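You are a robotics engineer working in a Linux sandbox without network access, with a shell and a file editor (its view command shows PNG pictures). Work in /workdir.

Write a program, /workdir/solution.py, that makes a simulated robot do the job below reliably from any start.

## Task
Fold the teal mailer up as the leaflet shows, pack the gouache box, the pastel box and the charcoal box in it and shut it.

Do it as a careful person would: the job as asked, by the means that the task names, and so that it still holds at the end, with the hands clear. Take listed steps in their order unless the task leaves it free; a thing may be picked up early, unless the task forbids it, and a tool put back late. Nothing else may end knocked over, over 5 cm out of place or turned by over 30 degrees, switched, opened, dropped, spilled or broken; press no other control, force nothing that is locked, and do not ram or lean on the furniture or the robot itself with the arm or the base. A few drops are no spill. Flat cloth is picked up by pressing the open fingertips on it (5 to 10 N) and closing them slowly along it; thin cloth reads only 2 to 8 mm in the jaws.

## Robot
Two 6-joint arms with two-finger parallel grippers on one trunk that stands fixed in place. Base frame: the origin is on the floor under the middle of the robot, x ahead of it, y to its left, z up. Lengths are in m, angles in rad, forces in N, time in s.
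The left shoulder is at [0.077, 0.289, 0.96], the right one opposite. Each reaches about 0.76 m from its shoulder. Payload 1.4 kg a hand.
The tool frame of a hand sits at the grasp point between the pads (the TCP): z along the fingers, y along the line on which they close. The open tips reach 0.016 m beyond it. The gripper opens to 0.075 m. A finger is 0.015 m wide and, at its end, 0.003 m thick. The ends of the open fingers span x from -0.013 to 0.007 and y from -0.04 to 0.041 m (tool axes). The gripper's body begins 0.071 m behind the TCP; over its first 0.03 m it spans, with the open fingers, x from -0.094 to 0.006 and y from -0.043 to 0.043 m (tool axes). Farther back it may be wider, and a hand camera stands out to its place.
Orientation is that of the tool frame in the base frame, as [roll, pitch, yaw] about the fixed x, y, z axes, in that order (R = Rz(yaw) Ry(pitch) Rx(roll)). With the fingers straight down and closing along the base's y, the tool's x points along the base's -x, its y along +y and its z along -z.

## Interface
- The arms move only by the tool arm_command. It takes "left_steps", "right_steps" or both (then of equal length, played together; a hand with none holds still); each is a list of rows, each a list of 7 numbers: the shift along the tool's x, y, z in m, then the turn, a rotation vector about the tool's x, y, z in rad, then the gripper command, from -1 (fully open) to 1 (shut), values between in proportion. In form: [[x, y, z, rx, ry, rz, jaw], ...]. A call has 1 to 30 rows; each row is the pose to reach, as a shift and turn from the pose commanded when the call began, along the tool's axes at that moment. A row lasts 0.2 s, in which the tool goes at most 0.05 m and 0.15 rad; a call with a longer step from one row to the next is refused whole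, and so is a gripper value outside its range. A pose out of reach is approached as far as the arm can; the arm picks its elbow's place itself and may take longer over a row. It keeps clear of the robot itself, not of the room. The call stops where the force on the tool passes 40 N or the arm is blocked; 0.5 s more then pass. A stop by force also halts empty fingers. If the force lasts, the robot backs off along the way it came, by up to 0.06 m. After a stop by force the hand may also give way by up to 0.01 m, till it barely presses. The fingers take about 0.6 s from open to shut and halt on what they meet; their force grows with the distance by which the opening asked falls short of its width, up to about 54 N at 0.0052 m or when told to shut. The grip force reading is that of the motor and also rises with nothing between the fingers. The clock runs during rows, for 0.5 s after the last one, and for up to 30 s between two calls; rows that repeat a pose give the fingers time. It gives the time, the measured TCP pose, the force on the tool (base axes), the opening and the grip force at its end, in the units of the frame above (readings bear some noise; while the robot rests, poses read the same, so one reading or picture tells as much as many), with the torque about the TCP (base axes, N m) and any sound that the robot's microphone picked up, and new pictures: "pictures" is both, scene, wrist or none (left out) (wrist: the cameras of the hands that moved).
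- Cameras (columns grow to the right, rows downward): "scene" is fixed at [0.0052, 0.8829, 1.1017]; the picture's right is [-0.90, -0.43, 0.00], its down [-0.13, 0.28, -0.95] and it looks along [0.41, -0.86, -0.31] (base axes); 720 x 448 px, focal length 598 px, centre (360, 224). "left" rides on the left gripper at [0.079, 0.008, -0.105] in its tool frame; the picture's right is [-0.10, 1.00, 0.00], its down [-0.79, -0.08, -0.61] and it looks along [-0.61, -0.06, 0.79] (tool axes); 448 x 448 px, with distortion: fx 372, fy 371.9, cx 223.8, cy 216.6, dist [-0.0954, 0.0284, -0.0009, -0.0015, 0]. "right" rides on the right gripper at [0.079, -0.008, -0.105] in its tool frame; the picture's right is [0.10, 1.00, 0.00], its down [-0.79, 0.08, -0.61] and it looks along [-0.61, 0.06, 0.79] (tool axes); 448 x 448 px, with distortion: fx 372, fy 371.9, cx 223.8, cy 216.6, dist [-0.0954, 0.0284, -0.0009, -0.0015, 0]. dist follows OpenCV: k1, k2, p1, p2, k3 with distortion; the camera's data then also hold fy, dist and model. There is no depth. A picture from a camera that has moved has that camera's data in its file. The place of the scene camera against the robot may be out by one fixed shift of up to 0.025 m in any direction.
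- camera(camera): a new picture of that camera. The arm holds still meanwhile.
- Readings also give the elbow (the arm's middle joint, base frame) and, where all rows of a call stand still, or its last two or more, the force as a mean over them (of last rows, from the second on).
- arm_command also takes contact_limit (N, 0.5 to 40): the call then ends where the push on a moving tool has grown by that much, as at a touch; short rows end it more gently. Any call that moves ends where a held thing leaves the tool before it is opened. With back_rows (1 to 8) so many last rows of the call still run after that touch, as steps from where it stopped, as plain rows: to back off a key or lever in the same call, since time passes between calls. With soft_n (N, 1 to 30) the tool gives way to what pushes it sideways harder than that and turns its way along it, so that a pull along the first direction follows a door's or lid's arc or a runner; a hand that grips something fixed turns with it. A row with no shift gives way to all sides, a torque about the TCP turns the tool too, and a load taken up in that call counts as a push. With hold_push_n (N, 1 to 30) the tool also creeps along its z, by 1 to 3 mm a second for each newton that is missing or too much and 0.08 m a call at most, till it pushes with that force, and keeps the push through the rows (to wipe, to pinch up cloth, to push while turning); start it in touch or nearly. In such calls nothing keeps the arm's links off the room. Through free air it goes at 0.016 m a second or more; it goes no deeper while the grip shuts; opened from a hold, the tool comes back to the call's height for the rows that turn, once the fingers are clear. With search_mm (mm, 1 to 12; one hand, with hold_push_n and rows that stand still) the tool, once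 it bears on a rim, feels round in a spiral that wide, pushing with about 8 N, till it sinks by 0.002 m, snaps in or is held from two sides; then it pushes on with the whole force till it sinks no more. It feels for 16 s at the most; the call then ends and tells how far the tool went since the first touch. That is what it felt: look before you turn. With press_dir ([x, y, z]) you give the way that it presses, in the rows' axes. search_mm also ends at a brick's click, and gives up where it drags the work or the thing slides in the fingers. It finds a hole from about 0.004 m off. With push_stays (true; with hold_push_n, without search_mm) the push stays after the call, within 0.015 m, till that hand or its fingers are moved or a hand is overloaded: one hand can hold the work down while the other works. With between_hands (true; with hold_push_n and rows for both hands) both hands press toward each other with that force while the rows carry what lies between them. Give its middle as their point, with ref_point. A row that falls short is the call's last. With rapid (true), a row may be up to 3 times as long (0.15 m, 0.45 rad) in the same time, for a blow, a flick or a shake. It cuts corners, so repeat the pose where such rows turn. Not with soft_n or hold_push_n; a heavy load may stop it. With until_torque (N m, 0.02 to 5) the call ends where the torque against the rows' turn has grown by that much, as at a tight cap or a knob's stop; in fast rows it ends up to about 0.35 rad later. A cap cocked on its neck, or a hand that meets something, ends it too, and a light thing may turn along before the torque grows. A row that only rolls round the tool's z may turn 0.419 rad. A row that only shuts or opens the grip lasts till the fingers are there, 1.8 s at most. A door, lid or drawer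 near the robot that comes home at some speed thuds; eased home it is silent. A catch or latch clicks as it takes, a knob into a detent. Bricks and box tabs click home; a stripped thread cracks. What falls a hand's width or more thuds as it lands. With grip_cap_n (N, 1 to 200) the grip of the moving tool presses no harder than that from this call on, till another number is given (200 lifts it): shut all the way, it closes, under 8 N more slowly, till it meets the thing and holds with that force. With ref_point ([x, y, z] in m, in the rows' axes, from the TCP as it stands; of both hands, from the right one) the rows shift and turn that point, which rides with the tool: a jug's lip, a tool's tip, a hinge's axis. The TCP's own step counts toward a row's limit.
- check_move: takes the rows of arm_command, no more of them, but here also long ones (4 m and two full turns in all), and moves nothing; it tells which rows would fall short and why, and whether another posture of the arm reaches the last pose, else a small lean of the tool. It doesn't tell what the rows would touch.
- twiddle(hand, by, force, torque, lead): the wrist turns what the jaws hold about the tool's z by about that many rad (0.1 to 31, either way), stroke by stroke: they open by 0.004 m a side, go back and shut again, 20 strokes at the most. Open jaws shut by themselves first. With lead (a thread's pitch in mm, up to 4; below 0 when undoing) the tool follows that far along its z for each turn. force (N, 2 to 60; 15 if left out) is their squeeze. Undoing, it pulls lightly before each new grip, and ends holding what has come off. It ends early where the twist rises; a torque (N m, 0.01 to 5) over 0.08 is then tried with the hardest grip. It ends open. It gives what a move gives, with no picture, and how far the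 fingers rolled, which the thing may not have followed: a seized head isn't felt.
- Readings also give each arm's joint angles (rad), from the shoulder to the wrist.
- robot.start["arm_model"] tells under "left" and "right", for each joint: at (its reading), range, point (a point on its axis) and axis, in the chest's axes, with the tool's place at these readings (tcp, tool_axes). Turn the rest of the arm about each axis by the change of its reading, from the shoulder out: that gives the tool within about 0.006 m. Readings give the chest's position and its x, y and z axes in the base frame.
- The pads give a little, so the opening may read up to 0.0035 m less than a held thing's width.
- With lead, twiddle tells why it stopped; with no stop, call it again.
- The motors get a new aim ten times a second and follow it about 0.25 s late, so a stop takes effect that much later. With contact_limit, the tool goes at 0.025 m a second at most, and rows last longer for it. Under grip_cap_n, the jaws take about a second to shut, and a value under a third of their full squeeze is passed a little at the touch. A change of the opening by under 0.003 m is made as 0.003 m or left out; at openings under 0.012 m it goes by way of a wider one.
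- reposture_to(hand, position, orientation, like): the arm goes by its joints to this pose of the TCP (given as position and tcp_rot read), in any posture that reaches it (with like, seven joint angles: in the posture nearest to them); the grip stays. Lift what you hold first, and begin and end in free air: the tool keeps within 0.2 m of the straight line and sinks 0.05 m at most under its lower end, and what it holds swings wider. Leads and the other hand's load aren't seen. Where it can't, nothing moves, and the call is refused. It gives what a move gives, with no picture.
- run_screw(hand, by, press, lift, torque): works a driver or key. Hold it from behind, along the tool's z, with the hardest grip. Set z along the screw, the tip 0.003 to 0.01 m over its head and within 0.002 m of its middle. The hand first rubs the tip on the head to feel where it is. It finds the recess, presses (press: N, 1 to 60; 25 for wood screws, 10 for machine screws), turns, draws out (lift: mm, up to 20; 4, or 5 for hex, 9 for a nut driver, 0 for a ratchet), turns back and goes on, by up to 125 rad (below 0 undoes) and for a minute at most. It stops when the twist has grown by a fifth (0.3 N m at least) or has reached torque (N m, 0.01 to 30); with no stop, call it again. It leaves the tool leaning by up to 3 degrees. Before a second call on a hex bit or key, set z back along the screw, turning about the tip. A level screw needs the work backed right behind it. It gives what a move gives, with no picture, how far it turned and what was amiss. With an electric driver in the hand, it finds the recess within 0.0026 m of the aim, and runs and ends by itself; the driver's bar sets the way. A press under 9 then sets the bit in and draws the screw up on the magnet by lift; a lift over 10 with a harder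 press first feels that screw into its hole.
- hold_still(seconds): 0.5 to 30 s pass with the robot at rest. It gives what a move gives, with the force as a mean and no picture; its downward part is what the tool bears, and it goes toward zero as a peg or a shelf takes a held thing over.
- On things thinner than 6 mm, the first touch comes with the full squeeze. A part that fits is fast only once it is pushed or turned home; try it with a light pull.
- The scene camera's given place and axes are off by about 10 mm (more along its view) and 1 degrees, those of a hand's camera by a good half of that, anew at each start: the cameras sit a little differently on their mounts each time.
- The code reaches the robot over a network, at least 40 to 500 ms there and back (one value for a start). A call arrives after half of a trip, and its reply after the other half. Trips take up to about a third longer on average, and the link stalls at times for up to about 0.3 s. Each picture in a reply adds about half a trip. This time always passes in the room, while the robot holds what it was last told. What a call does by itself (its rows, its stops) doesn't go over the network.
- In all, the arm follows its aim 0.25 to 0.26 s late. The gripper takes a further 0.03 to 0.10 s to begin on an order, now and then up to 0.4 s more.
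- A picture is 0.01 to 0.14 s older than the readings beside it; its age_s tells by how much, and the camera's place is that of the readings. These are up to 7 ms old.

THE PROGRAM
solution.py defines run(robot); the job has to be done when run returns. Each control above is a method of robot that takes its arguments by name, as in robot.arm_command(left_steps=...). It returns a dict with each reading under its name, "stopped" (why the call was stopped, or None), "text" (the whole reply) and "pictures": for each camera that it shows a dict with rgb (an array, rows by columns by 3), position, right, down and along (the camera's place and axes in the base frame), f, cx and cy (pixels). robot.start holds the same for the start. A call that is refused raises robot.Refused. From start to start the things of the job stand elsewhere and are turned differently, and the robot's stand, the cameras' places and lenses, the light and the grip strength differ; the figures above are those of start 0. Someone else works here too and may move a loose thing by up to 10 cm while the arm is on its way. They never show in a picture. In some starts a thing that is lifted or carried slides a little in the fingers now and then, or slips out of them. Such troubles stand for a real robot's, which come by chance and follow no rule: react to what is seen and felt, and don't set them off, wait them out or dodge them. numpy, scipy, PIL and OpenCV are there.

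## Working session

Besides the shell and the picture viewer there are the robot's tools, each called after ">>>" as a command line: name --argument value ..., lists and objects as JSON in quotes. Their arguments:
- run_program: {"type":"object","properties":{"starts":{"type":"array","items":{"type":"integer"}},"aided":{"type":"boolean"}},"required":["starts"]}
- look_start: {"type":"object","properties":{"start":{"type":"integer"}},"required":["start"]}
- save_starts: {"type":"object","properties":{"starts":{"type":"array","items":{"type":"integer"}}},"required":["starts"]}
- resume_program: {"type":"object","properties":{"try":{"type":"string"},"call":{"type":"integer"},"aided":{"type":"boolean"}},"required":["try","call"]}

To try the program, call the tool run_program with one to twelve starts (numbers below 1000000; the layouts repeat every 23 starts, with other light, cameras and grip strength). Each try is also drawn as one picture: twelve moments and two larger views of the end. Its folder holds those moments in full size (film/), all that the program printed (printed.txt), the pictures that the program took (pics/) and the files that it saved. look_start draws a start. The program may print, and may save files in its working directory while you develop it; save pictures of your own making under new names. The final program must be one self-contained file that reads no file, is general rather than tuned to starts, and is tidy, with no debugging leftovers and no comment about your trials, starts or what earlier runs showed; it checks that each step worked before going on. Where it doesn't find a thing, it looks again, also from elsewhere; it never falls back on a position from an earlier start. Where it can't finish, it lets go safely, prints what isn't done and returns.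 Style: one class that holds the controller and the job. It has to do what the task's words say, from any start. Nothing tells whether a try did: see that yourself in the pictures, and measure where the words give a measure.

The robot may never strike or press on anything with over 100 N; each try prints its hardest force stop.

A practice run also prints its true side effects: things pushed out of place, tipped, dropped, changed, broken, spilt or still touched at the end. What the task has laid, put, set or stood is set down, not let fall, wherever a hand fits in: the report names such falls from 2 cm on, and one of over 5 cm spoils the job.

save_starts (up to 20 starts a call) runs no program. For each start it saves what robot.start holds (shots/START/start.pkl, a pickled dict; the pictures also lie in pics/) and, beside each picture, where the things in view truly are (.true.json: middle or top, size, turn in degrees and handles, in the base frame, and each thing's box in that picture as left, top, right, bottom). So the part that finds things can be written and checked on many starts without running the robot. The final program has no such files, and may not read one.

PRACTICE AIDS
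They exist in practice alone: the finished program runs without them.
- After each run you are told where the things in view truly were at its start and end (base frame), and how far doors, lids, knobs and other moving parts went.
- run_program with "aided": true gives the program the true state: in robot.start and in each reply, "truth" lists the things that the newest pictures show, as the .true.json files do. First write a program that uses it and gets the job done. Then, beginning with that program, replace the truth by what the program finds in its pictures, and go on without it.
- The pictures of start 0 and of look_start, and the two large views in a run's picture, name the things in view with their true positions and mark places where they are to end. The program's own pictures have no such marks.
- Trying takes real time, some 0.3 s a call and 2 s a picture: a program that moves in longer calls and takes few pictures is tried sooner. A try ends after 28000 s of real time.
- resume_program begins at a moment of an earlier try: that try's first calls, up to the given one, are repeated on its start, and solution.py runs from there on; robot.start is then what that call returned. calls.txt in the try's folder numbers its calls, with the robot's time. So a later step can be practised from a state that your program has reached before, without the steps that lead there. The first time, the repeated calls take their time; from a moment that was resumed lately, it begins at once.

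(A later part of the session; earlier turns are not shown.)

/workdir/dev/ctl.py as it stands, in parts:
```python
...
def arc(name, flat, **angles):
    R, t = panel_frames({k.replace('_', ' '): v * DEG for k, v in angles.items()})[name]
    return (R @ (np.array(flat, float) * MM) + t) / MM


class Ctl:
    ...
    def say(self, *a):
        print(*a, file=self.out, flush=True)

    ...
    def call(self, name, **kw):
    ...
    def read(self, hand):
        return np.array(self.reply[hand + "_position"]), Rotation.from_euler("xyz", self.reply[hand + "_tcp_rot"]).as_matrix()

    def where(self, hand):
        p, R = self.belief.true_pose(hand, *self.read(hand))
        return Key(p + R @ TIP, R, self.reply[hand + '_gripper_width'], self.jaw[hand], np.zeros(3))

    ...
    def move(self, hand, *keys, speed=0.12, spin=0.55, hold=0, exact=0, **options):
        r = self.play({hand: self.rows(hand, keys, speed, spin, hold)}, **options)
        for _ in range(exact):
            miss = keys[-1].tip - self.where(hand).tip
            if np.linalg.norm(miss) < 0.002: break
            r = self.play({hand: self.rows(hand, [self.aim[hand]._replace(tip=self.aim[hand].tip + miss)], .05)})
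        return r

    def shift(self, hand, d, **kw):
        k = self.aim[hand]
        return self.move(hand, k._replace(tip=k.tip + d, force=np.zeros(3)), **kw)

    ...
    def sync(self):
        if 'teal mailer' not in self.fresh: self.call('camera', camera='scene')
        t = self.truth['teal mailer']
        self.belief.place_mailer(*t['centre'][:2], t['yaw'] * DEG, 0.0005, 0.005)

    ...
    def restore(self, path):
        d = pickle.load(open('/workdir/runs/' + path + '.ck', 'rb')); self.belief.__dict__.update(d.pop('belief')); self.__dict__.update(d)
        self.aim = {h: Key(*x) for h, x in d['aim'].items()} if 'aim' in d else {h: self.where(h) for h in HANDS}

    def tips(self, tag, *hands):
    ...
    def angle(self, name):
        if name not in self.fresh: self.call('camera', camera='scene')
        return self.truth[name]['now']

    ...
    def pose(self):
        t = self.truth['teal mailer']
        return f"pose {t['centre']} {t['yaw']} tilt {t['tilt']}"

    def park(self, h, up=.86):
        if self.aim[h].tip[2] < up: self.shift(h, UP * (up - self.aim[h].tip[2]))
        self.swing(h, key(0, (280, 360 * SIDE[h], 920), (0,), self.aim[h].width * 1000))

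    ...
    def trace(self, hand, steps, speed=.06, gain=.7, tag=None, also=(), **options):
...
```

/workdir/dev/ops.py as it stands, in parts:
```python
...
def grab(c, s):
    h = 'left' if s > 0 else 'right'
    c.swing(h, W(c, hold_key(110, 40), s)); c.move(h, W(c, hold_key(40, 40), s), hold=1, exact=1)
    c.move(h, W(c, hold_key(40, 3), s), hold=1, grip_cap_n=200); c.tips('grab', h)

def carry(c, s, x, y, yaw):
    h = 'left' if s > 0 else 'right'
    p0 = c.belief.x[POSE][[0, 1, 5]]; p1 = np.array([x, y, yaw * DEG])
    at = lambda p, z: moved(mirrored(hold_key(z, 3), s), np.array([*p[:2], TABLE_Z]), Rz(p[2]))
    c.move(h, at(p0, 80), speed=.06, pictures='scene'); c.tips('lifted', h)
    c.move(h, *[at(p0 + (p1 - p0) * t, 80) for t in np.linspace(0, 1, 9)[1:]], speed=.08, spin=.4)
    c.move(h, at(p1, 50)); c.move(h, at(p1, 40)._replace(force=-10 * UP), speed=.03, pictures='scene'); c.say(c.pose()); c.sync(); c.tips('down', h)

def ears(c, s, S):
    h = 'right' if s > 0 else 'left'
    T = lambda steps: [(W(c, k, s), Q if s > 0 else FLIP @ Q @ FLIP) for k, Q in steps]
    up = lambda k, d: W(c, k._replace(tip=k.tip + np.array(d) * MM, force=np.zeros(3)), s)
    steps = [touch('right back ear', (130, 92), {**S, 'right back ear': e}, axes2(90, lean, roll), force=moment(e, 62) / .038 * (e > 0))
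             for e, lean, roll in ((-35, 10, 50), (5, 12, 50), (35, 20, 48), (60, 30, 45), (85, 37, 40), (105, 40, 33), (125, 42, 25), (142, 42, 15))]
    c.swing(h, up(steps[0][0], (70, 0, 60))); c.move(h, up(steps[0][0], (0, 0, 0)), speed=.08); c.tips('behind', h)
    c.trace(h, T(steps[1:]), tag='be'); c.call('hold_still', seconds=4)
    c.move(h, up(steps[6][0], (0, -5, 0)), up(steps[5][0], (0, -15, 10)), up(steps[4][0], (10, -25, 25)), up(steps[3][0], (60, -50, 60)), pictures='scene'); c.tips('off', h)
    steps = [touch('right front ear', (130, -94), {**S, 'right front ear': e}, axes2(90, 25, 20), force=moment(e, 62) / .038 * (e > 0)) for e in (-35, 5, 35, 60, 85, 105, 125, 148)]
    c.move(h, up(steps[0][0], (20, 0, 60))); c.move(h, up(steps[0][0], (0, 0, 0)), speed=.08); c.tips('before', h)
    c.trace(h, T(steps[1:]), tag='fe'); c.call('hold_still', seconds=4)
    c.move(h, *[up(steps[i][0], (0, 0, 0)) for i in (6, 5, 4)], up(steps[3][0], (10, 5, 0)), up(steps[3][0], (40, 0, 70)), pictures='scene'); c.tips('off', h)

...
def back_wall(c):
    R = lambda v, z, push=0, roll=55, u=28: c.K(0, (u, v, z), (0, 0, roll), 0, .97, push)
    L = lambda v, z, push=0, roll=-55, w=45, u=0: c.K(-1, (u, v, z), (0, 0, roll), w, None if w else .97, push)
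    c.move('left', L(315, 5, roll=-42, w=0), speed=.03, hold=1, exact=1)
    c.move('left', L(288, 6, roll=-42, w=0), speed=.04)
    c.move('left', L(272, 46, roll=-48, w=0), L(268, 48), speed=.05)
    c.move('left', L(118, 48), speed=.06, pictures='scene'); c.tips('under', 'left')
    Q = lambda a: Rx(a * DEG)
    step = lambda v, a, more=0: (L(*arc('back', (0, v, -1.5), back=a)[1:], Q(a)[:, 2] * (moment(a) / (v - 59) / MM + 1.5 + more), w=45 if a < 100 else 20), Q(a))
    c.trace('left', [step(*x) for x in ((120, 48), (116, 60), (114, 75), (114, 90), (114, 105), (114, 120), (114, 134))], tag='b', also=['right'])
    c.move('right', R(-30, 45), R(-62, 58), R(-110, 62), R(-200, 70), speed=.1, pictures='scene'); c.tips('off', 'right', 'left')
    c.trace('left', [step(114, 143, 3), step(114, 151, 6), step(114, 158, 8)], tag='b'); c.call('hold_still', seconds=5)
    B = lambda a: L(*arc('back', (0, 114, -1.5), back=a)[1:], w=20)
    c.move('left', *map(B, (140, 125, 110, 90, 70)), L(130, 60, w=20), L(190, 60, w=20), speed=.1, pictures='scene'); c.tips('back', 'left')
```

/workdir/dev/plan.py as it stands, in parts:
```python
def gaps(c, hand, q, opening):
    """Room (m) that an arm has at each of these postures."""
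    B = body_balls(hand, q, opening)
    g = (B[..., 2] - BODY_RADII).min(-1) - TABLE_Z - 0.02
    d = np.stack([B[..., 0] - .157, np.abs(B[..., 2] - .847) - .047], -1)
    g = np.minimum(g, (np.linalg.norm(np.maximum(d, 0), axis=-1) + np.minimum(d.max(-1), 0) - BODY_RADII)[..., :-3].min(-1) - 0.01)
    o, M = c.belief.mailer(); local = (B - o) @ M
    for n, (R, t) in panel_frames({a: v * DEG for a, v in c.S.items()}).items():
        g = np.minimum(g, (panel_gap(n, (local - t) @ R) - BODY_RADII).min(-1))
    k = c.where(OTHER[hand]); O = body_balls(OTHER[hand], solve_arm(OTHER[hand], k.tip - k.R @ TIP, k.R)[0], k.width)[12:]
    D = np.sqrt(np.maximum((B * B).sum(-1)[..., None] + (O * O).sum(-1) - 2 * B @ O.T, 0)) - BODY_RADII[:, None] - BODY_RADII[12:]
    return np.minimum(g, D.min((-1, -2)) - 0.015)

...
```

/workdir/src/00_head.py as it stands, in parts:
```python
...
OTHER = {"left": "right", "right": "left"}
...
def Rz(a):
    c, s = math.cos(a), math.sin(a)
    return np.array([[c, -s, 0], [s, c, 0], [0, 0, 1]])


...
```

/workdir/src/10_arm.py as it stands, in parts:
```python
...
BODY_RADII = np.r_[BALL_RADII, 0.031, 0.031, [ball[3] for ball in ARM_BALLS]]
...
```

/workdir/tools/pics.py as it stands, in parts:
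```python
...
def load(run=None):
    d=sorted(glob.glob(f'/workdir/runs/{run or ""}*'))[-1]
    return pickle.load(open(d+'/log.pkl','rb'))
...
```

```bash
cd /workdir; cat src/30_view.py src/40_belief.py; cat tools/design.py tools/pics.py
```

```text
# ---------------------------------------------------------------- pictures

class View:
    """One picture of a hand's camera, with the pose that the hand read when it was taken."""

    def __init__(self, hand, picture, p, R, opening):
        self.hand, self.p, self.R, self.opening = hand, p, R, opening
        self.rgb = np.asarray(picture["rgb"])
        self.focal = np.array([picture["f"], picture.get("fy", picture["f"])], float)
        self.centre = np.array([picture["cx"], picture["cy"]], float)
        self.dist = np.array(picture.get("dist", np.zeros(5)), float)
        self.place = np.array(picture["position"], float)
        a, _, b = np.linalg.svd(np.array([picture["right"], picture["down"], picture["along"]], float).T)
        self.axes = a @ b
        smooth = cv2.GaussianBlur(self.rgb.astype(np.float32), (0, 0), 0.7)
        self.light = smooth.mean(2)
        self.tint = (smooth[..., 1] + smooth[..., 2]) / 2 - smooth[..., 0]
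        self.teal = self.tint / (self.light + 10)
        self.terms = error_terms(hand, p, R)
        self.terms[3:] -= cross_matrix(self.place - p) @ self.terms[:3]
        self.terms[:3, 27:30] = self.terms[3:, 30:33] = R

    def pixels(self, local):
        """Pixels of points given in the camera's axes, and whether they are in the picture."""
        z = np.maximum(local[..., 2], 1e-3)
        x, y = np.clip(local[..., 0] / z, -1.3, 1.3), np.clip(local[..., 1] / z, -1.3, 1.3)
        k1, k2, p1, p2, k3 = self.dist
        r = x * x + y * y
        gain = 1 + r * (k1 + r * (k2 + r * k3))
        px = np.stack([x * gain + 2 * p1 * x * y + p2 * (r + 2 * x * x),
                       y * gain + p1 * (r + 2 * y * y) + 2 * p2 * x * y], -1) * self.focal + self.centre
        return px, (local[..., 2] > 0.02) & (px > 2).all(-1) & (px < np.array(self.light.shape[::-1]) - 3).all(-1)

    def rays(self, px):
        """Directions of pixels in the camera's axes."""
        K = np.array([[self.focal[0], 0, self.centre[0]], [0, self.focal[1], self.centre[1]], [0, 0, 1]])
        flat = cv2.undistortPoints(np.asarray(px, float).reshape(-1, 1, 2), K, self.dist).reshape(-1, 2)
        return np.c_[flat, np.ones(len(flat))]


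def sample(image, px):
    px = np.asarray(px, np.float32)
    return cv2.remap(image, px[..., 0], px[..., 1], cv2.INTER_LINEAR, borderMode=cv2.BORDER_REPLICATE)


def teal_edges(view, px, normal, reach, blind):
    """Looks along each normal for the place where teal ends; gives which were found and how far off."""
    span = float(np.ceil(reach.max()))
    steps = np.arange(-span - 3, span + 3.01, 0.5)
    lines = px[:, None] + normal[:, None] * steps[None, :, None]
    tint, teal, hidden = sample(view.tint, lines), sample(view.teal, lines), sample(blind, lines) > 0.01
    hidden |= ((lines < 1) | (lines > np.array(view.light.shape[::-1]) - 2)).any(-1)
    offsets = steps[6:-6]
    fall = (tint[:, :-4] - tint[:, 4:])[:, 4:-4]
    beyond = np.minimum(np.minimum(teal[:, 8:-4], teal[:, 10:-2]), teal[:, 12:])
    fits = (teal[:, :-12] > 0.3) & (beyond < 0.6 * teal[:, :-12]) & ~hidden[:, :-12] & ~hidden[:, 12:]
    fits &= np.abs(offsets) <= reach[:, None]
    score = np.where(fits, fall / (np.abs(tint[:, :-12]) + 5), 0) * np.exp(-0.5 * (offsets / reach[:, None]) ** 2)
    rows, best = np.arange(len(px)), np.clip(score.argmax(1), 1, len(offsets) - 2)
    before, peak, after = fall[rows, best - 1], fall[rows, best], fall[rows, best + 1]
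    found = (score[rows, best] > 0.17) & (peak > 4) & (peak >= before) & (peak >= after)
    return found, offsets[best] + 0.25 * (after - before) / np.maximum(2 * peak - before - after, 1e-3)


def fingertip_pixel(image, guess, zoom=4):
    """The end of the dark finger that points up toward `guess` in a brightness image, or None."""
    x0, y0 = int(guess[0]) - 40, int(guess[1]) - 45
    patch = cv2.resize(image[y0:y0 + 110, x0:x0 + 80], None, fx=zoom, fy=zoom, interpolation=cv2.INTER_CUBIC)
    dark, bright = np.percentile(patch[80 * zoom:], 10), np.percentile(patch[:20 * zoom], 30)
    if bright < dark + 12:
        return None
    _, labels = cv2.connectedComponents((patch < (dark + bright) / 2).astype(np.uint8))
    counts = np.bincount(labels[-1], minlength=2)[1:]
    if not counts.any():
        return None
    ys, xs = np.nonzero(labels == counts.argmax() + 1)
    end = ys < ys.min() + 2 * zoom
    if ys.min() < 2 * zoom or np.ptp(xs[end]) > 12 * zoom:
        return None
    return np.array([x0 + (xs[end].mean() + 0.5) / zoom - 0.5, y0 + ys.min() / zoom - 0.5])


# ---------------------------------------------------------------- what is known

ARM = {"left": slice(0, N_ERROR), "right": slice(N_ERROR, 2 * N_ERROR)}
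POSE = slice(2 * N_ERROR, 2 * N_ERROR + 6)  # the mailer's x, y, lift, and its turns about x, y, z
ANGLE = {name: POSE.stop + i for i, name in enumerate(CREASES)}
N_STATE = POSE.stop + len(CREASES)
SHOT_SPREAD = np.array([0.002] * 3 + [0.0006] * 3)  # the part of a camera's error that is new in each picture


class Belief:
    """Kalman filter over both arms' errors, the mailer's pose and its crease angles."""

    def __init__(self):
        self.x = np.r_[ERROR_MEAN, ERROR_MEAN, np.zeros(N_STATE - POSE.start)]
        self.P = np.diag(np.r_[ERROR_SPREAD, ERROR_SPREAD, np.full(N_STATE - POSE.start, 1e-4)] ** 2)

    def reset(self, index, value, spread):
        self.x[index] = value
        self.P[index, :] = self.P[:, index] = 0
        self.P[index, index] = spread ** 2

    def place_mailer(self, x, y, yaw, spread, yaw_spread):
        for k, (value, s) in enumerate(((x, spread), (y, spread), (0, 1e-4), (0, 1e-4), (0, 1e-4), (yaw, yaw_spread))):
            self.reset(POSE.start + k, value, s)

    def loosen(self, spread, yaw_spread):
        for k, s in ((0, spread), (1, spread), (5, yaw_spread)):
            self.P[POSE.start + k, POSE.start + k] += s ** 2

    def mailer(self, x=None):
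        """The mailer's origin and axes in the base frame."""
        px, py, lift, roll, pitch, yaw = (self.x if x is None else x)[POSE]
        return np.array([px, py, TABLE_Z + lift]), turn((roll, pitch, 0)) @ Rz(yaw)

    def angles(self, x=None):
        return {name: (self.x if x is None else x)[i] for name, i in ANGLE.items()}

    def true_pose(self, hand, p, R):
        error = error_terms(hand, p, R) @ self.x[ARM[hand]]
        return p + error[3:], turn(error[:3]) @ R

    def pose_to_read(self, hand, p, R):
        """The pose that a hand reads when it truly is at p, R."""
        read_p, read_R = p, R
        for _ in range(3):
            error = error_terms(hand, read_p, read_R) @ self.x[ARM[hand]]
            read_p, read_R = p - error[3:], turn(-error[:3]) @ R
        return read_p, read_R

    def camera(self, view, x=None, shot=0.0):
        error = view.terms @ (self.x if x is None else x)[ARM[view.hand]] + shot
        return view.place + error[3:], turn(error[:3]) @ view.axes

    def see_fingertip(self, view, tip, pixel):
        """Learns the camera's seat from the pixel at which it shows a point that is fixed to the tool."""
        seat = slice(ARM[view.hand].start + 27, ARM[view.hand].stop)
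        place, axes = view.R.T @ (view.place - view.p), view.R.T @ view.axes

        def pixel_at(s):
            return view.pixels((tip - place - s[3:]) @ (turn(s[:3]) @ axes))[0]

        now = pixel_at(self.x[seat])
        H = np.zeros((2, N_STATE))
        H[:, seat] = np.array([pixel_at(self.x[seat] + 1e-5 * e) - now for e in np.eye(6)]).T / 1e-5
        gain = self.P @ H.T @ np.linalg.inv(H @ self.P @ H.T + np.eye(2) * 0.6 ** 2)
        self.x = self.x + gain @ (pixel - now)
        self.P = self.P - gain @ H @ self.P

    def expected_edges(self, view, x, shot):
        """The cut edges in sight: their pixels, normals, and how the pixels move along them with the state."""
        origin, axes = self.mailer(x)
        eye, eye_axes = self.camera(view, x, shot)
        frames = {name: (axes @ R, origin + axes @ t) for name, (R, t) in panel_frames(self.angles(x)).items()}
        points, along, outward = (np.empty_like(EDGE_POINTS) for _ in range(3))
        facing = np.empty(len(points))
        for name, (R, t) in frames.items():
            own = EDGE_OWNERS == name
            middle = EDGE_POINTS[own] @ R.T + t
            facing[own] = unit(eye - middle) @ R[:, 2]
            points[own] = middle + np.outer(np.sign(facing[own]), R[:, 2]) * CARD / 2
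            outward[own] = EDGE_NORMALS[own] @ R.T
            along[own] = np.cross(R[:, 2], outward[own])
        px, seen = view.pixels((points - eye) @ eye_axes)
        seen &= np.abs(facing) > 0.2
        for name, (R, t) in frames.items():
            seen &= ~(behind_panel(name, (eye - t) @ R, (points + 0.5 * MM * outward - t) @ R) & (EDGE_OWNERS != name))
        points, along, outward, px, owners = points[seen], along[seen], outward[seen], px[seen], EDGE_OWNERS[seen]
        slope = np.stack([view.pixels((points + 1e-4 * e - eye) @ eye_axes)[0] - px for e in np.eye(3)], -1) / 1e-4
        normal = unit(np.einsum("nij,nj->ni", slope, along)[:, ::-1] * (1, -1) + 1e-9)
        pull = np.einsum("ni,nij->nj", normal, slope)
        sign = np.sign((pull * outward).sum(1))[:, None]
        normal, pull = normal * sign, pull * sign
        H = np.zeros((len(px), N_STATE + 6))
        H[:, N_STATE:] = -np.c_[np.cross(points - eye, pull), pull]
        H[:, ARM[view.hand]] = H[:, N_STATE:] @ view.terms
        H[:, POSE] = np.c_[pull, np.cross(points - origin, pull)]
        for name in set(owners):
            own = owners == name
            while name != "base":
                parent, at, axis, _, _ = PANELS[name]
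                R, t = frames[name]
                H[own, ANGLE[name]] = np.cross(points[own] - R @ at - t, pull[own]) @ (R @ axis)
                name = parent
        return px, normal, H, owners

    def fit(self, view, blind, start=None):
        """Fits the state to the teal edges in a picture, without keeping it; gives state, covariance, matches."""
        prior = np.r_[self.x, np.zeros(6)]
        P = np.zeros((N_STATE + 6,) * 2)
        P[:N_STATE, :N_STATE], P[N_STATE:, N_STATE:] = self.P, np.diag(SHOT_SPREAD ** 2)
        x, after, matched = prior.copy(), P, np.array([], str)
        if start is not None:
            x[:N_STATE] = start
        for limit in (60, 40, 25, 15, 9, 5, 3, 3):
            px, normal, H, owners = self.expected_edges(view, x[:N_STATE], x[N_STATE:])
            if len(px) < 10:
                break
            reach = np.clip(3 * np.sqrt(((H @ P) * H).sum(1)), 3, limit)
            found, offset = teal_edges(view, px, normal, reach, blind)
            H, offset, scale = H[found], offset[found], np.maximum(reach[found] / 4, 0.8)
            miss, linearised = offset, x
            for _ in range(4):
                weight = 1 / (1 + (miss / scale) ** 2) / (2.5 * scale) ** 2
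                after = np.linalg.solve(np.eye(len(P)) + P @ (H.T * weight) @ H, P)
                x = prior + after @ (H.T @ (weight * (offset + H @ (linearised - prior))))
                miss = offset - H @ (x - linearised)
            matched = owners[found][np.abs(miss) < 1.5]
        return x[:N_STATE], (after + after.T)[:N_STATE, :N_STATE] / 2, matched


def behind_panel(name, eye, points):
    """Which points a panel hides from the eye; all in the panel's flat axes."""
    rise = points[:, 2] - eye[2]
    share = (CARD / 2 - eye[2]) / np.where(np.abs(rise) < 1e-9, 1e-9, rise)
    hit = eye[:2] + share[:, None] * (points[:, :2] - eye[:2])
    return (share > 0) & (share < 1) & inside(convex(PANELS[name][3]), hit)


def inside(polygon, points):
    edge, to = np.roll(polygon, -1, 0) - polygon, points[:, None] - polygon
    return (edge[:, 0] * to[..., 1] - edge[:, 1] * to[..., 0] >= 0).all(1)


import sys; sys.path.insert(0,'/workdir/tools'); from lib2 import *
np.set_printoptions(precision=1)
def key(finger, uvz, A, w):
    R = hand_axes(*A) if np.ndim(A)==1 else A
    return np.array(uvz,float)*MM - finger*R[:,1]*(w/2+1)*MM - R@TIP, R, w*MM
def arc(name, flat, angles):
    R,t = panel_frames({k:v*DEG for k,v in angles.items()})[name]
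    return (R@(np.array(flat,float)*MM)+t)/MM
def balls(k):
    p,R,w=k; return p+(BALLS+BALL_TRAVEL*w)@R.T
def card_gap(k, angles, skip=(), zmax=-5):
    """least gap (mm) of the hand (without its tips) to panels and table"""
    B=balls(k); best=(((B[:,2]-BALL_RADII)[BALLS[:,2]<zmax*MM]).min(),'table')
    for n,(R,t) in panel_frames({a:v*DEG for a,v in angles.items()}).items():
        g=panel_gap(n,(B-t)@R)-BALL_RADII
        if n in skip: g=g[BALLS[:,2]<zmax*MM]
        best=min(best,(g.min(),n))
    return round(best[0]/MM,1),best[1]
def world(k,x,y,yaw):
    Q=about(2,np.radians(yaw)); o=np.stack(np.broadcast_arrays(x,y,TABLE_Z),-1)
    return o+Q@k[0], Q@k[1]
def platform(B):
    d=np.stack([B[...,0]-.157, np.abs(B[...,2]-.847)-.047],-1)
    return (np.linalg.norm(np.maximum(d,0),axis=-1)+np.minimum(d.max(-1),0)-BODY_RADII)[...,:-3].min(-1)
def room(hand,keys,x,y,yaw):
    """joint margin (rad), with the platform's gap counted as 0.1 rad at 25 mm"""
    m=9
    for k in keys:
        q,mm=solve_arm(hand,*world(k,x,y,yaw))
        m=np.minimum(m,np.minimum(mm,(platform(body_balls(hand,q,k[2]))-.015)*10))
    return m
def between(kl,kr,x,y,yaw):
    B=[body_balls(h,solve_arm(h,*world(k,x,y,yaw))[0],k[2]) for h,k in (('left',kl),('right',kr))]
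    return (np.linalg.norm(B[0][:,None]-B[1],axis=-1)-BODY_RADII[:,None]-BODY_RADII).min()/MM
XS,YS=np.arange(.30,.501,.02),np.arange(.22,-.061,-.04)
def chart(fn,yaws):
    X,Y=np.meshgrid(XS,YS,indexing='ij'); M=[fn(X,Y,X*0+a) for a in yaws]
    print('     '+' '.join(f'{a:<8}' for a in yaws), ' (y .22..-.06)')
    for i in range(len(XS))[::-1]:
        print(f'{XS[i]:.2f} '+' '.join(''.join('.' if v<.03 else '-' if v<.1 else str(min(9,int(v*10))) for v in m[i]) for m in M))
PART=['tip']*24+['finger']*36+['root']*10+['plate']*16+['motor']*3+['stalk']*3+['cam','j5a','j5b','wrist','j4','j45','fore1','fore2','fore3','fore4','elbow']
def gapmap(kl,kr,x,y,yaw,names=False):
    B=[body_balls(h,solve_arm(h,*world(k,x,y,yaw))[0],k[2])[...,24:,:] for h,k in (('left',kl),('right',kr))]
    a,b=B; r=BODY_RADII[24:]
    G=np.sqrt(np.maximum((a*a).sum(-1)[...,:,None]+(b*b).sum(-1)[...,None,:]-2*a@np.swapaxes(b,-1,-2),0))-r[:,None]-r
    if names: i,j=np.unravel_index(G.argmin(),G.shape); return round(G.min()/MM),PART[i+24],PART[j+24]
    return G.min((-1,-2))
def both(L,R,x,y,yaw,pairs=None):
    """room of two hands' keys, the gap between them counted as 0.1 rad at 30 mm"""
    m=np.minimum(room('left',L,x,y,yaw),room('right',R,x,y,yaw))
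    for i,j in pairs or [(i,j) for i in range(len(L)) for j in range(len(R))]:
        m=np.minimum(m,(gapmap(L[i],R[j],x,y,yaw)-.02)*10)
    return m
def axes2(h,lean,roll): return Rz(h*DEG)@Rx(roll*DEG)@Ry(-lean*DEG)@DOWN
def touch(name, flat, angles, R, w=0, finger=0):
    """key whose finger rests on the outer face of a panel, its tip over the given flat point; how far the tip is off, the contact point"""
    Q,t=panel_frames({k:v*DEG for k,v in angles.items()})[name]
    k=key(finger,(Q@(np.array([*flat,0])*MM)+t)/MM,R,w); B=(balls(k)-t)@Q
    n,o=BORDERS[name]; beside=np.maximum((B[:,:2]@n.T-o).max(-1),0)
    high=np.where(beside<BALL_RADII,B[:,2]+np.sqrt(np.maximum(BALL_RADII**2-beside**2,0)),-1); i=high.argmax()
    return (k[0]-Q[:,2]*high[i],k[1],k[2]),high[i]/MM,B[i,:2]/MM
def gap(k,angles,skip=()):
    B=balls(k); best=(((B[:,2]-BALL_RADII)).min(),'table')
    for n,(R,t) in panel_frames({a:v*DEG for a,v in angles.items()}).items():
        if n not in skip: best=min(best,((panel_gap(n,(B-t)@R)-BALL_RADII).min(),n))
    return round(best[0]/MM),best[1]
def tipof(k): return ((k[0]+k[1]@TIP)/MM).round()
import sys; sys.path.insert(0,'/workdir/tools'); from lib2 import *
import __main__
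def load(run=None):
    d=sorted(glob.glob(f'/workdir/runs/{run or ""}*'))[-1]
    return pickle.load(open(d+'/log.pkl','rb'))
if __name__=='__main__':
    # pics.py run cam crop(x0,y0,x1,y1) zoom cols calls...
    run,cam,crop,zoom,cols=sys.argv[1:6]; calls=list(map(int,sys.argv[6:])); x0,y0,x1,y1=map(int,crop.split(',')); ims=[]
    for n,r,x in load(run):
        if cam in r.get('pictures',{}) and (n in calls or not calls):
            im=cv2.resize(np.asarray(r['pictures'][cam]['rgb'])[y0:y1,x0:x1],None,fx=float(zoom),fy=float(zoom),interpolation=cv2.INTER_CUBIC)
            cv2.putText(im,str(n),(3,15),0,.5,(255,0,0),2); ims.append(im)
    cols=int(cols); ims+=[ims[0]*0]*(-len(ims)%cols)
    cv2.imwrite('/workdir/view/a.png',np.vstack([np.hstack(ims[i:i+cols]) for i in range(0,len(ims),cols)])[...,::-1])
```

View /workdir/start0/pics/000_scene.png

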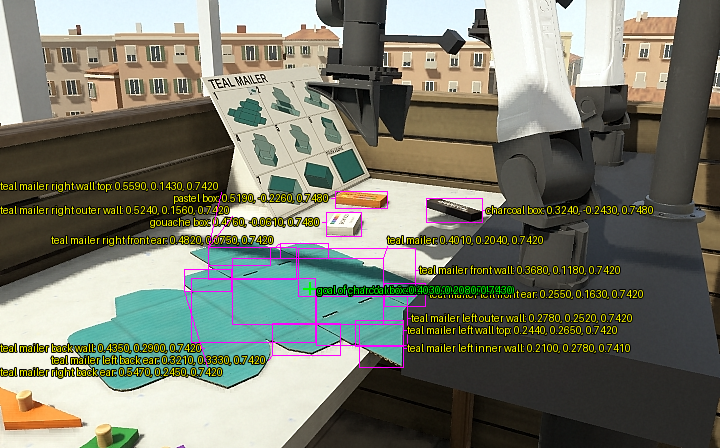

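```bash
cd /workdir; cat runs/038_start1/log.txt | cut -c1-220; echo; cat runs/037_start1/log.txt | cut -c1-220; echo; cat runs/036_start1/log.txt | cut -c1-220 | tail -22
```

```text
under #165 l:L1,150,5 R1,123,43 A0,0,-54 w44.4 g0 F1,2,-1 | 2,-1,1 y0 t0 bw=39 fw=144 lfe=-17 l=9 rfe=-18 tf=13 
b0 m[-1. -4. -4.] x[0. 0. 0.] #166 l:L0,128,12 R1,103,50 A1,-1,-57 w44.4 g0 F2,6,0 r:28,-15,31 A0,0,56 w0.0 g40 F-3,-3,10 | 2,-1,1 y0 t0 bw=49 l=2 
b2 m[-1.  2.  3.] x[ 0. -3.  0.] #168 l:L1,106,13 R1,79,51 A-0,-0,-55 w44.4 g0 F3,5,-1 r:28,-15,31 A0,0,56 w0.0 g40 F-4,-4,10 | 3,-2,1 y1 t0 bw=68 lfe=-20 l=1 rfe=-20 
b4 m[ 2. 15.  4.] x[-0. -2.  1.] #170 l:L-2,68,24 R-2,55,41 A1,-0,-52 w20.0 g0 F6,5,-4 r:28,-15,31 A0,0,56 w0.0 g41 F-4,-3,10 | 3,-2,1 y1 t0 bw=95 
b6 m[1. 5. 2.] x[0. 1. 1.] #172 l:L-1,41,23 R-1,27,41 A0,-0,-54 w20.2 g1 F2,6,1 r:28,-15,31 A0,0,56 w0.0 g40 F-2,-5,10 | 3,-2,1 y1 t0 bw=129 
off #173 r:27,-200,70 A-0,0,55 w0.0 g40 F0,1,0 l:L-1,33,26 R-2,21,44 A-1,0,-55 w20.2 g0 F-1,3,1 | 1,-59,2 y1 t0 bw=67 fw=86 rfe=-8 
b0 m[ 4. 10. -9.] x[0. 0. 0.] #174 l:L-4,32,6 R-4,19,24 A-0,0,-53 w20.2 g0 F3,-0,-2 | 1,-60,1 y1 t0 bw=61 
b2 m[ 3.  8. -3.] x[ 0.  1. -5.] #176 l:L-3,28,1 R-3,15,19 A1,-1,-53 w20.0 g0 F-4,5,7 | 1,-60,1 y1 t0 
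back #178 l:L-0,203,43 R-0,190,61 A0,0,-55 w20.2 g0 F-4,-3,2 | 2,-62,2 y1 t0 bw=60 lfe=-8 
route left 4 30
grab #184 l:-55,-58,39 A0,30,-0 w2.3 g57 F0,0,-1 | -1,1,2 y0 t0 fw=90 
lifted #185 l:-56,-56,75 A-0,30,1 w2.3 g57 F1,0,-1 | -3,1,20 y0 t17 bw=56 fw=72 
pose [0.444, 0.126, 0.741] -89.0 tilt 0
down #189 l:-52,-59,36 A0,29,-2 w2.3 g58 F-1,-1,7 | 0,0,1 y0 t0 bw=53 fw=91 
STOP 190 stopped in row 18 (right hand): the force on the tool passed its limit at 40 N (the readings are from after the stop); the commanded pose is now the measured one []
        ~~~^^^
  File "solution.py", line 831, in exp
    ears(c, 1, S); c.say(c.pose())
    ~~~~^^^^^^^^^
  File "solution.py", line 739, in ears
    c.swing(h, up(steps[0][0], (70, 0, 60))); c.move(h, up(steps[0][0], (0, 0, 0)), speed=.08); c.tips('behind', h)
                                              ~~~~~~^^^^^^^^^^^^^^^^^^^^^^^^^^^^^^^^^^^^^^^^^^
  File "solution.py", line 605, in move
    r = self.play({hand: self.rows(hand, keys, speed, spin, hold)}, **options)
  File "solution.py", line 569, in play
    poses = {h: [self.order(h, k) for k in rows] for h, rows in paths.items()}
                 ~~~~~~~~~~^^^^^^
  File "solution.py", line 563, in order
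    if m < 0: raise RuntimeError(f'{hand} out of reach {q} {m}')
              ^^^^^^^^^^^^^^^^^^^^^^^^^^^^^^^^^^^^^^^^^^^^^^^^^^
RuntimeError: right out of reach [ 0.229  1.487 -1.331 -0.796  0.67  -0.487] -0.023700532993344847


lift #246 l:-58,-62,74 A0,30,-1 w2.3 g57 F1,-6,-1 r:263,-14,7 A90,0,50 w0.0 g40 F-0,-1,1 | -2,-6,19 y0 t17 fw=74 
down #248 l:-64,-69,38 A2,28,-3 w2.5 g57 F-1,1,14 r:218,-15,7 A90,-0,49 w0.0 g40 F1,-0,-0 | -10,-10,1 y1 t0 fw=92 riw=5 row=2 rwt=5 
m[-5. -0.  7.] #249 r:205,-15,39 A90,-0,49 w0.0 g40 F2,6,-5 | -10,-10,1 y1 t0 riw=14 row=3 rwt=22 
m[-3.  1. 10.] #250 r:L185,-16,64 R202,-16,44 A90,-0,49 w24.8 g0 F1,-2,-2 | -10,-10,1 y1 t0 rwt=46 
m[-2.  0.  5.] #251 r:L160,-15,89 R191,-15,53 A90,-0,49 w45.3 g0 F1,2,-2 | -10,-9,1 y1 t0 riw=9 rwt=43 
m[-2. -0.  4.] #252 r:L120,-15,104 R157,-15,61 A84,5,50 w55.4 g1 F0,3,-1 | -10,-9,1 y1 t0 riw=13 rwt=72 
m[-3.  0.  8.] #253 r:L87,-15,99 R128,-16,55 A79,9,48 w58.4 g0 F4,-4,1 | -10,-9,1 y1 t0 rwt=104 
m[-5.  1.  7.] #254 r:L71,-15,90 R114,-16,48 A77,12,46 w58.4 g0 F0,4,1 | -10,-9,1 y1 t0 rbe=72 riw=12 rwt=120 
m[-6.  1.  6.] #255 r:L64,-16,80 R110,-17,40 A76,14,42 w58.4 g0 F1,1,4 | -10,-9,1 y1 t0 rbe=78 rfe=75 row=0 rwt=128 
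m[-4.  1.  0.] #256 r:L59,-16,72 R109,-16,38 A77,17,37 w58.4 g0 F5,-8,2 | -10,-9,1 y1 t0 rbe=80 rfe=78 rwt=132 
m[-2.  1. -1.] #257 r:L60,-16,57 R105,-16,38 A81,20,23 w46.5 g0 F7,-6,1 | -10,-9,1 y1 t0 rbe=82 rfe=79 riw=10 rwt=134 
m[-2. -0. -3.] #258 r:L70,-15,44 R103,-15,38 A86,21,11 w31.7 g1 F4,-4,2 | -10,-9,1 y1 t0 rbe=83 rfe=80 rwt=137 
m[-1. -1. -4.] #259 r:L81,-14,38 R100,-15,37 A89,22,2 w17.0 g0 F5,-5,2 | -10,-9,1 y1 t0 rbe=84 rfe=82 rwt=139 
squeeze #260 r:93,-13,38 A90,24,-0 w4.4 g56 F-1,-2,5 | -10,-9,2 y1 t0 row=-1 rwt=141 
open #261 r:L74,-11,37 R105,-11,37 A89,23,1 w29.9 g0 F-0,-0,2 | -9,-9,2 y1 t0 rbe=71 rfe=72 riw=2 row=0 rwt=81 
pose [0.436, 0.132, 0.742] -88.0 tilt 0

[(95, 'front'), (46, 'front')]
route left 5 42
grab #218 l:-55,-56,40 A-0,30,0 w2.3 g57 F-0,2,0 | 0,2,1 y0 t0 fw=90 
lifted #219 l:-56,-55,76 A-0,30,1 w2.3 g57 F1,-0,-2 | -1,2,19 y0 t17 bw=74 fw=73 
pose [0.445, 0.123, 0.741] -89.0 tilt 0
down #223 l:-56,-59,38 A-0,29,-2 w2.5 g57 F1,-2,8 | 0,0,1 y0 t0 bw=72 fw=91 
behind #225 r:124,92,30 A82,6,50 w0.0 g40 F1,-4,2 | 0,0,2 y0 t0 
be1 m[-2.  4. -1.] x[0. 0. 0.] #227 r:126,45,33 A75,12,50 w0.0 g40 F-0,8,-4 | 0,0,2 y0 t0 bw=86 rbe=26 
be3 m[ 0. -2. -5.] x[ 1.  1. -0.] #229 r:100,31,42 A64,27,48 w0.0 g40 F0,3,-5 | 0,0,3 y0 t2 bw=84 fw=93 rbe=79 
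be5 m[ -5. -18. -12.] x[ 1.  2. -2.] #231 r:69,36,57 A66,34,41 w0.0 g40 F2,-3,2 | 0,0,2 y0 t0 bw=66 fw=91 rbe=124 
off #233 r:174,-12,97 A68,21,49 w0.0 g41 F-1,3,-1 | 0,0,2 y0 t0 rbe=71 
before #235 r:115,-96,37 A81,24,22 w0.0 g40 F2,-2,2 | 0,0,2 y0 t0 
fe1 m[ 1.  1. -0.] x[0. 1. 0.] #237 r:129,-51,38 A81,23,22 w0.0 g41 F2,-4,1 | -1,0,1 y0 t0 rfe=33 
fe3 m[-2.  4. -4.] x[ 0.  0. -0.] #239 r:101,-24,41 A81,24,23 w0.0 g40 F3,-1,1 | -1,0,2 y0 t0 rfe=81 
fe5 m[-1.  2. -3.] x[ 0.  1. -1.] #241 r:79,-28,40 A81,23,23 w0.0 g40 F6,-8,3 | -1,0,2 y0 t0 rfe=117 
off #243 r:160,-34,103 A81,23,22 w0.0 g41 F-1,0,-1 | -1,0,2 y0 t0 rfe=67 
pose [0.445, 0.124, 0.742] -89.0 tilt 0
```

```bash
cd /workdir; python3 - <<'E'
import re
s=open('dev/ops.py').read()
a=s.index("    c.move('right', R(-30, 45)"); 
s=s[:a]+'''    B = lambda a: L(*arc('back', (0, 114, -1.5), back=a)[1:], w=20)
    c.call('hold_still', seconds=1.5)
    c.move('left', *map(B, (115, 95, 78)), speed=.1)
    c.move('right', R(-30, 45), R(-50, 52), R(-66, 48), R(-65, 10, roll=60), speed=.1, pictures='scene'); c.tips('fence', 'right', 'left')
    c.trace('left', [step(114, 95, -1), step(114, 112), step(114, 128), step(114, 141, 1), step(114, 150, 3), step(114, 155, 4)], tag='b', also=['right']); c.call('hold_still', seconds=5); c.angle('back wall'); c.tips('held')
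    c.move('left', *map(B, (140, 125, 110, 90, 70)), L(130, 60, w=20), L(190, 60, w=20), speed=.1, pictures='scene'); c.tips('back', 'left')
'''
s=s.replace("(125, 42, 25), (142, 42, 15))]","(125, 42, 25), (146, 42, 15))]").replace("105, 125, 148)]","105, 130, 155)]")
open('dev/ops.py','w').write(s)
s=open('dev/plan.py').read()
s=s.replace("    k = c.where(OTHER","""    for centre, yaw, half in getattr(c, 'blocks', ()):
        d = np.abs((B - centre) @ Rz(yaw)) - half
        g = np.minimum(g, (np.linalg.norm(np.maximum(d, 0), axis=-1) + np.minimum(d.max(-1), 0) - BODY_RADII).min(-1))
    k = c.where(OTHER""")
open('dev/plan.py','w').write(s)
E
python3 - <<'E'
import json,glob
for f in glob.glob('/workdir/shots/1/pics/*scene.true.json'):
    for t in json.load(open(f)):
        if 'teal mailer ' not in t['name']: print({k:v for k,v in t.items() if k not in('box',)})
E
cat > dev/e28.py <<'E'
def exp(c):
    c.restore('032_start1/f'); c.blocks = [(np.array([.694, -.328, .87]), 0., np.array([.1, .21, .135]))]
    back_wall(c); c.S = S = {'front': 88, 'back': c.angle('back wall'), 'tuck': 14}
    c.sync(); c.shift('right', np.array([0, -.03, .03])); c.park('right')
    grab(c, 1); carry(c, 1, .45, .12, -90); S['back'] = c.angle('back wall')
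    ears(c, 1, S); c.say(c.pose())
E
./mk dev/ops.py dev/plan.py dev/e28.py
```

```text
Traceback (most recent call last):
  File "<stdin>", line 4, in <module>
TypeError: string indices must be integers, not 'str'
```

>>> resume_program --try "032_start1" --call 161 --aided true

```text
start 1: the program ran to its end; ended at 371 s after 35 calls; force stops 0; side effects: gift box front is still touched; gift box right dust is still touched; box leaflet is still touched; picture: runs/039_start1/film.png
truly, at the start (base frame, m): teal mailer middle [0.419, 0.068, 0.741], turned -85.0 degrees; gouache box middle [0.509, -0.245, 0.748], turned -118.0 degrees; teal mailer inside top [0.423, 0.069, 0.743], turned -85.0 degrees; pastel box middle [0.284, -0.202, 0.748], turned 100.0 degrees; charcoal box middle [0.386, -0.265, 0.748], turned -82.0 degrees; teal mailer front wall middle [0.328, 0.06, 0.741], turned to 0.0 degrees (shut 90.0, open 0.0); teal mailer right inner wall middle [0.439, -0.136, 0.741], turned to 0.0 degrees (shut 90.0, open 0.0); teal mailer right front ear middle [0.34, -0.061, 0.741], turned to -0.0 degrees (shut 90.0, open 0.0); teal mailer right wall top middle [0.435, -0.1, 0.741], turned to 0.0 degrees (shut 90.0, open 0.0); teal mailer left front ear middle [0.317, 0.18, 0.741], turned to -0.0 degrees (shut 90.0, open 0.0); teal mailer right outer wall middle [0.432, -0.063, 0.741], turned to -0.0 degrees (shut 90.0, open 0.0); teal mailer left outer wall middle [0.407, 0.2, 0.741], turned to -0.0 degrees (shut 90.0, open 0.0); teal mailer right back ear middle [0.522, -0.044, 0.741], turned to 0.0 degrees (shut 90.0, open 0.0); teal mailer left wall top middle [0.404, 0.236, 0.741], turned to 0.0 degrees (shut 90.0, open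 0.0); teal mailer back wall middle [0.512, 0.077, 0.741], turned to -0.0 degrees (shut 90.0, open 0.0); leaflet middle [0.694, -0.328, 0.873], turned -90.0 degrees
truly, at the end (base frame, m): teal mailer middle [0.445, 0.124, 0.741], turned -90.0 degrees; gouache box middle [0.509, -0.245, 0.748], turned -118.0 degrees; teal mailer inside top [0.449, 0.124, 0.743], turned -90.0 degrees; pastel box middle [0.284, -0.202, 0.748], turned 100.0 degrees; charcoal box middle [0.386, -0.265, 0.748], turned -82.0 degrees; teal mailer right lid wing middle [0.628, 0.013, 0.759], turned to -2.1 degrees (shut 90.0, open 0.0); teal mailer right back ear middle [0.536, 0.004, 0.746], turned to 0.3 degrees (shut 90.0, open 0.0); teal mailer front wall middle [0.386, 0.124, 0.775], turned to 91.0 degrees (shut 90.0, open 0.0); teal mailer left front ear middle [0.381, 0.245, 0.774], turned to -10.5 degrees (shut 90.0, open 0.0); teal mailer left outer wall middle [0.444, 0.256, 0.742], turned to 0.3 degrees (shut 90.0, open 0.0); teal mailer lid middle [0.627, 0.125, 0.76], turned to -0.4 degrees (shut 90.0, open 0.0); teal mailer back wall middle [0.537, 0.125, 0.747], turned to 8.6 degrees (shut 90.0, open 0.0); teal mailer right outer wall middle [0.446, -0.008, 0.742], turned to 0.6 degrees (shut 90.0, open 0.0); teal mailer right wall top middle [0.446, -0.045, 0.742], turned to -0.0 degrees (shut 90.0, open 0.0); teal mailer right inner wall middle [0.446, -0.081, 0.743], turned to -0.1 degrees (shut 90.0, open 0.0); teal mailer left back ear middle [0.535, 0.246, 0.746], turned to 0.1 degrees (shut 90.0, open 0.0)
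truly, parts that move: teal mailer front wall turns from 90 (shut) to 0 (open) degrees: 0 at the start, 0 to 147.1 on the way, 91 at the end; teal mailer right inner wall turns from 90 (shut) to 0 (open) degrees: 0 at the start, -0.1 to 0 on the way, -0.1 at the end; teal mailer right front ear turns from 90 (shut) to 0 (open) degrees: -0 at the start, -25.4 to -0 on the way, -9.8 at the end; teal mailer right wall top turns from 90 (shut) to 0 (open) degrees: 0 at the start, -0.1 to 0 on the way, -0 at the end; teal mailer left front ear turns from 90 (shut) to 0 (open) degrees: -0 at the start, -24.6 to -0 on the way, -10.5 at the end; teal mailer right outer wall turns from 90 (shut) to 0 (open) degrees: -0 at the start, -0 to 0.7 on the way, 0.6 at the end; teal mailer left outer wall turns from 90 (shut) to 0 (open) degrees: -0 at the start, -0.4 to 0.3 on the way, 0.3 at the end; teal mailer right back ear turns from 90 (shut) to 0 (open) degrees: 0 at the start, 0 to 0.3 on the way, 0.3 at the end
EXC
```

```bash
cd /workdir; cat $(ls -d runs/* | tail -1)/log.txt | cut -c1-200
```

```text
under #165 l:L1,150,6 R1,123,44 A1,-0,-54 w44.4 g0 F2,3,-2 | 8,-11,1 y1 t0 bw=36 fw=146 lfe=-17 l=10 rfe=-21 tf=14 
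b0 m[-1. -4. -6.] x[0. 0. 0.] #166 l:L1,127,13 R1,101,52 A1,-0,-57 w44.4 g0 F2,5,-3 r:34,-21,31 A-1,0,56 w0.0 g40 F-2,-6,10 | 8,-11,1 y1 t0 bw=45 l=6 
b2 m[-1. -2. -1.] x[ 0. -3.  0.] #168 l:L1,102,18 R1,76,56 A-0,0,-56 w44.4 g0 F1,5,-1 r:34,-21,30 A-1,0,56 w0.0 g40 F-2,-6,10 | 8,-11,1 y1 t0 bw=65 l=2 rfe=-23 
b4 m[-0. 15.  4.] x[-0. -3.  1.] #170 l:L0,68,24 R0,55,42 A1,0,-52 w20.0 g0 F3,5,-1 r:34,-21,30 A-1,0,55 w0.0 g40 F-2,-6,10 | 8,-11,1 y1 t0 bw=82 fw=147 lfe=-24 rfe=-24 
b6 m[ 1.  6. -1.] x[-0.  1.  1.] #172 l:L-1,39,20 R-1,26,38 A0,-0,-54 w20.0 g0 F-1,4,3 r:34,-21,30 A-1,0,55 w0.0 g40 F-2,-5,9 | 8,-11,1 y1 t0 bw=122 
fence #175 r:29,-66,8 A-0,0,59 w0.0 g40 F-1,-1,3 l:L-2,87,34 R-2,74,52 A0,-0,-54 w20.0 g0 F-1,1,-1 | 6,-7,1 y2 t0 bw=71 fw=93 lfe=-11 l=1 rfe=-11 
b1 m[ 4.  6. -2.] x[-0. -1. -0.] #177 l:L-4,54,30 R-4,42,48 A-0,-0,-54 w19.6 g0 F-1,2,0 r:30,-67,8 A-0,0,59 w0.0 g40 F-1,-1,1 | 1,-14,27 y11 t25 bw=70 fw=90 
b3 m[ 0.  5. -3.] x[ 0.  1. -1.] #179 l:L-0,33,16 R-0,20,33 A0,0,-54 w19.6 g0 F-0,1,2 r:31,-68,8 A-1,0,59 w0.0 g40 F-1,-2,0 | 3,-16,31 y10 t30 bw=63 fw=90 lwt=-2 rfe=-10 
b5 m[ 1.  6. -6.] x[ 0.  2. -3.] #181 l:L-1,27,2 R-1,14,19 A0,0,-53 w19.6 g0 F1,1,5 r:31,-68,8 A-1,0,59 w0.0 g40 F-1,-1,1 | 4,-16,31 y9 t30 bw=62 
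held #182 | 4,-16,31 y9 t30 
back #183 l:L0,202,43 R0,190,61 A0,0,-55 w19.6 g0 F-2,-2,0 | 7,-10,2 y6 t0 bw=59 fw=87 
route right 3 15
route left 5 35
grab #190 l:-55,-58,40 A-0,30,0 w2.3 g57 F0,2,2 | -1,2,2 y0 t1 fw=89 liw=-2 
lifted #191 l:-55,-56,75 A-0,30,1 w2.3 g56 F2,-3,-4 | -2,1,20 y0 t17 bw=57 fw=72 
pose [0.445, 0.125, 0.741] -89.0 tilt 0
down #195 l:-55,-58,37 A-0,29,-2 w2.3 g57 F1,2,10 | 0,0,1 y0 t0 bw=55 fw=91 lwt=-1 
route right 4 29
        ~~~^^^
  File "solution.py", line 837, in exp
    ears(c, 1, S); c.say(c.pose())
    ~~~~^^^^^^^^^
  File "solution.py", line 739, in ears
    c.swing(h, up(steps[0][0], (70, 0, 60))); c.move(h, up(steps[0][0], (0, 0, 0)), speed=.08); c.tips('behind', h)
                                              ~~~~~~^^^^^^^^^^^^^^^^^^^^^^^^^^^^^^^^^^^^^^^^^^
  File "solution.py", line 605, in move
    r = self.play({hand: self.rows(hand, keys, speed, spin, hold)}, **options)
  File "solution.py", line 569, in play
    poses = {h: [self.order(h, k) for k in rows] for h, rows in paths.items()}
                 ~~~~~~~~~~^^^^^^
  File "solution.py", line 563, in order
    if m < 0: raise RuntimeError(f'{hand} out of reach {q} {m}')
              ^^^^^^^^^^^^^^^^^^^^^^^^^^^^^^^^^^^^^^^^^^^^^^^^^^
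RuntimeError: right out of reach [ 0.306  1.644 -1.331 -0.92   0.762 -0.593] -0.009938705433708561
```

```bash
cd /workdir; python3 - <<'E'
s=open('dev/ops.py').read()
a=s.index("    c.trace('left', [step(*x) for x in ((120, 48)")
s=s[:a]+'''    c.trace('left', [step(*x) for x in ((120, 48), (116, 60), (114, 75), (114, 90), (114, 105))], tag='b', also=['right'])
    k = c.aim['right']; c.move('right', k._replace(R=R(0, 0, roll=73).R)); c.tips('flat', 'right')
    c.trace('left', [step(114, 120), step(114, 134), step(114, 146, 1), step(114, 153, 2), step(114, 156, 3)], tag='b', also=['right']); c.call('hold_still', seconds=5); c.angle('back wall'); c.tips('held')
    B = lambda a: L(*arc('back', (0, 114, -1.5), back=a)[1:], w=20)
    c.move('left', *map(B, (140, 125, 110, 90, 70)), L(130, 60, w=20), L(190, 60, w=20), speed=.1, pictures='scene'); c.tips('back', 'left')
    c.move('right', R(-30, 45, roll=65), R(-62, 58), R(-110, 62), R(-130, 90), speed=.1, pictures='scene'); c.tips('off', 'right')
'''
open('dev/ops.py','w').write(s)
E
cat > dev/e28.py <<'E'
def exp(c):
    c.restore('032_start1/f'); c.blocks = [(np.array([.694, -.328, .87]), 0., np.array([.1, .21, .135]))]; c.fresh = []; c.sync()
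    back_wall(c); c.S = S = {'front': 88, 'back': c.angle('back wall'), 'tuck': 14}
    c.sync(); c.park('right')
    grab(c, 1); carry(c, 1, .45, .15, -90); S['back'] = c.angle('back wall')
    ears(c, 1, S); c.say(c.pose())
E
./mk dev/ops.py dev/plan.py dev/e28.py
```

```text
(no output)
```

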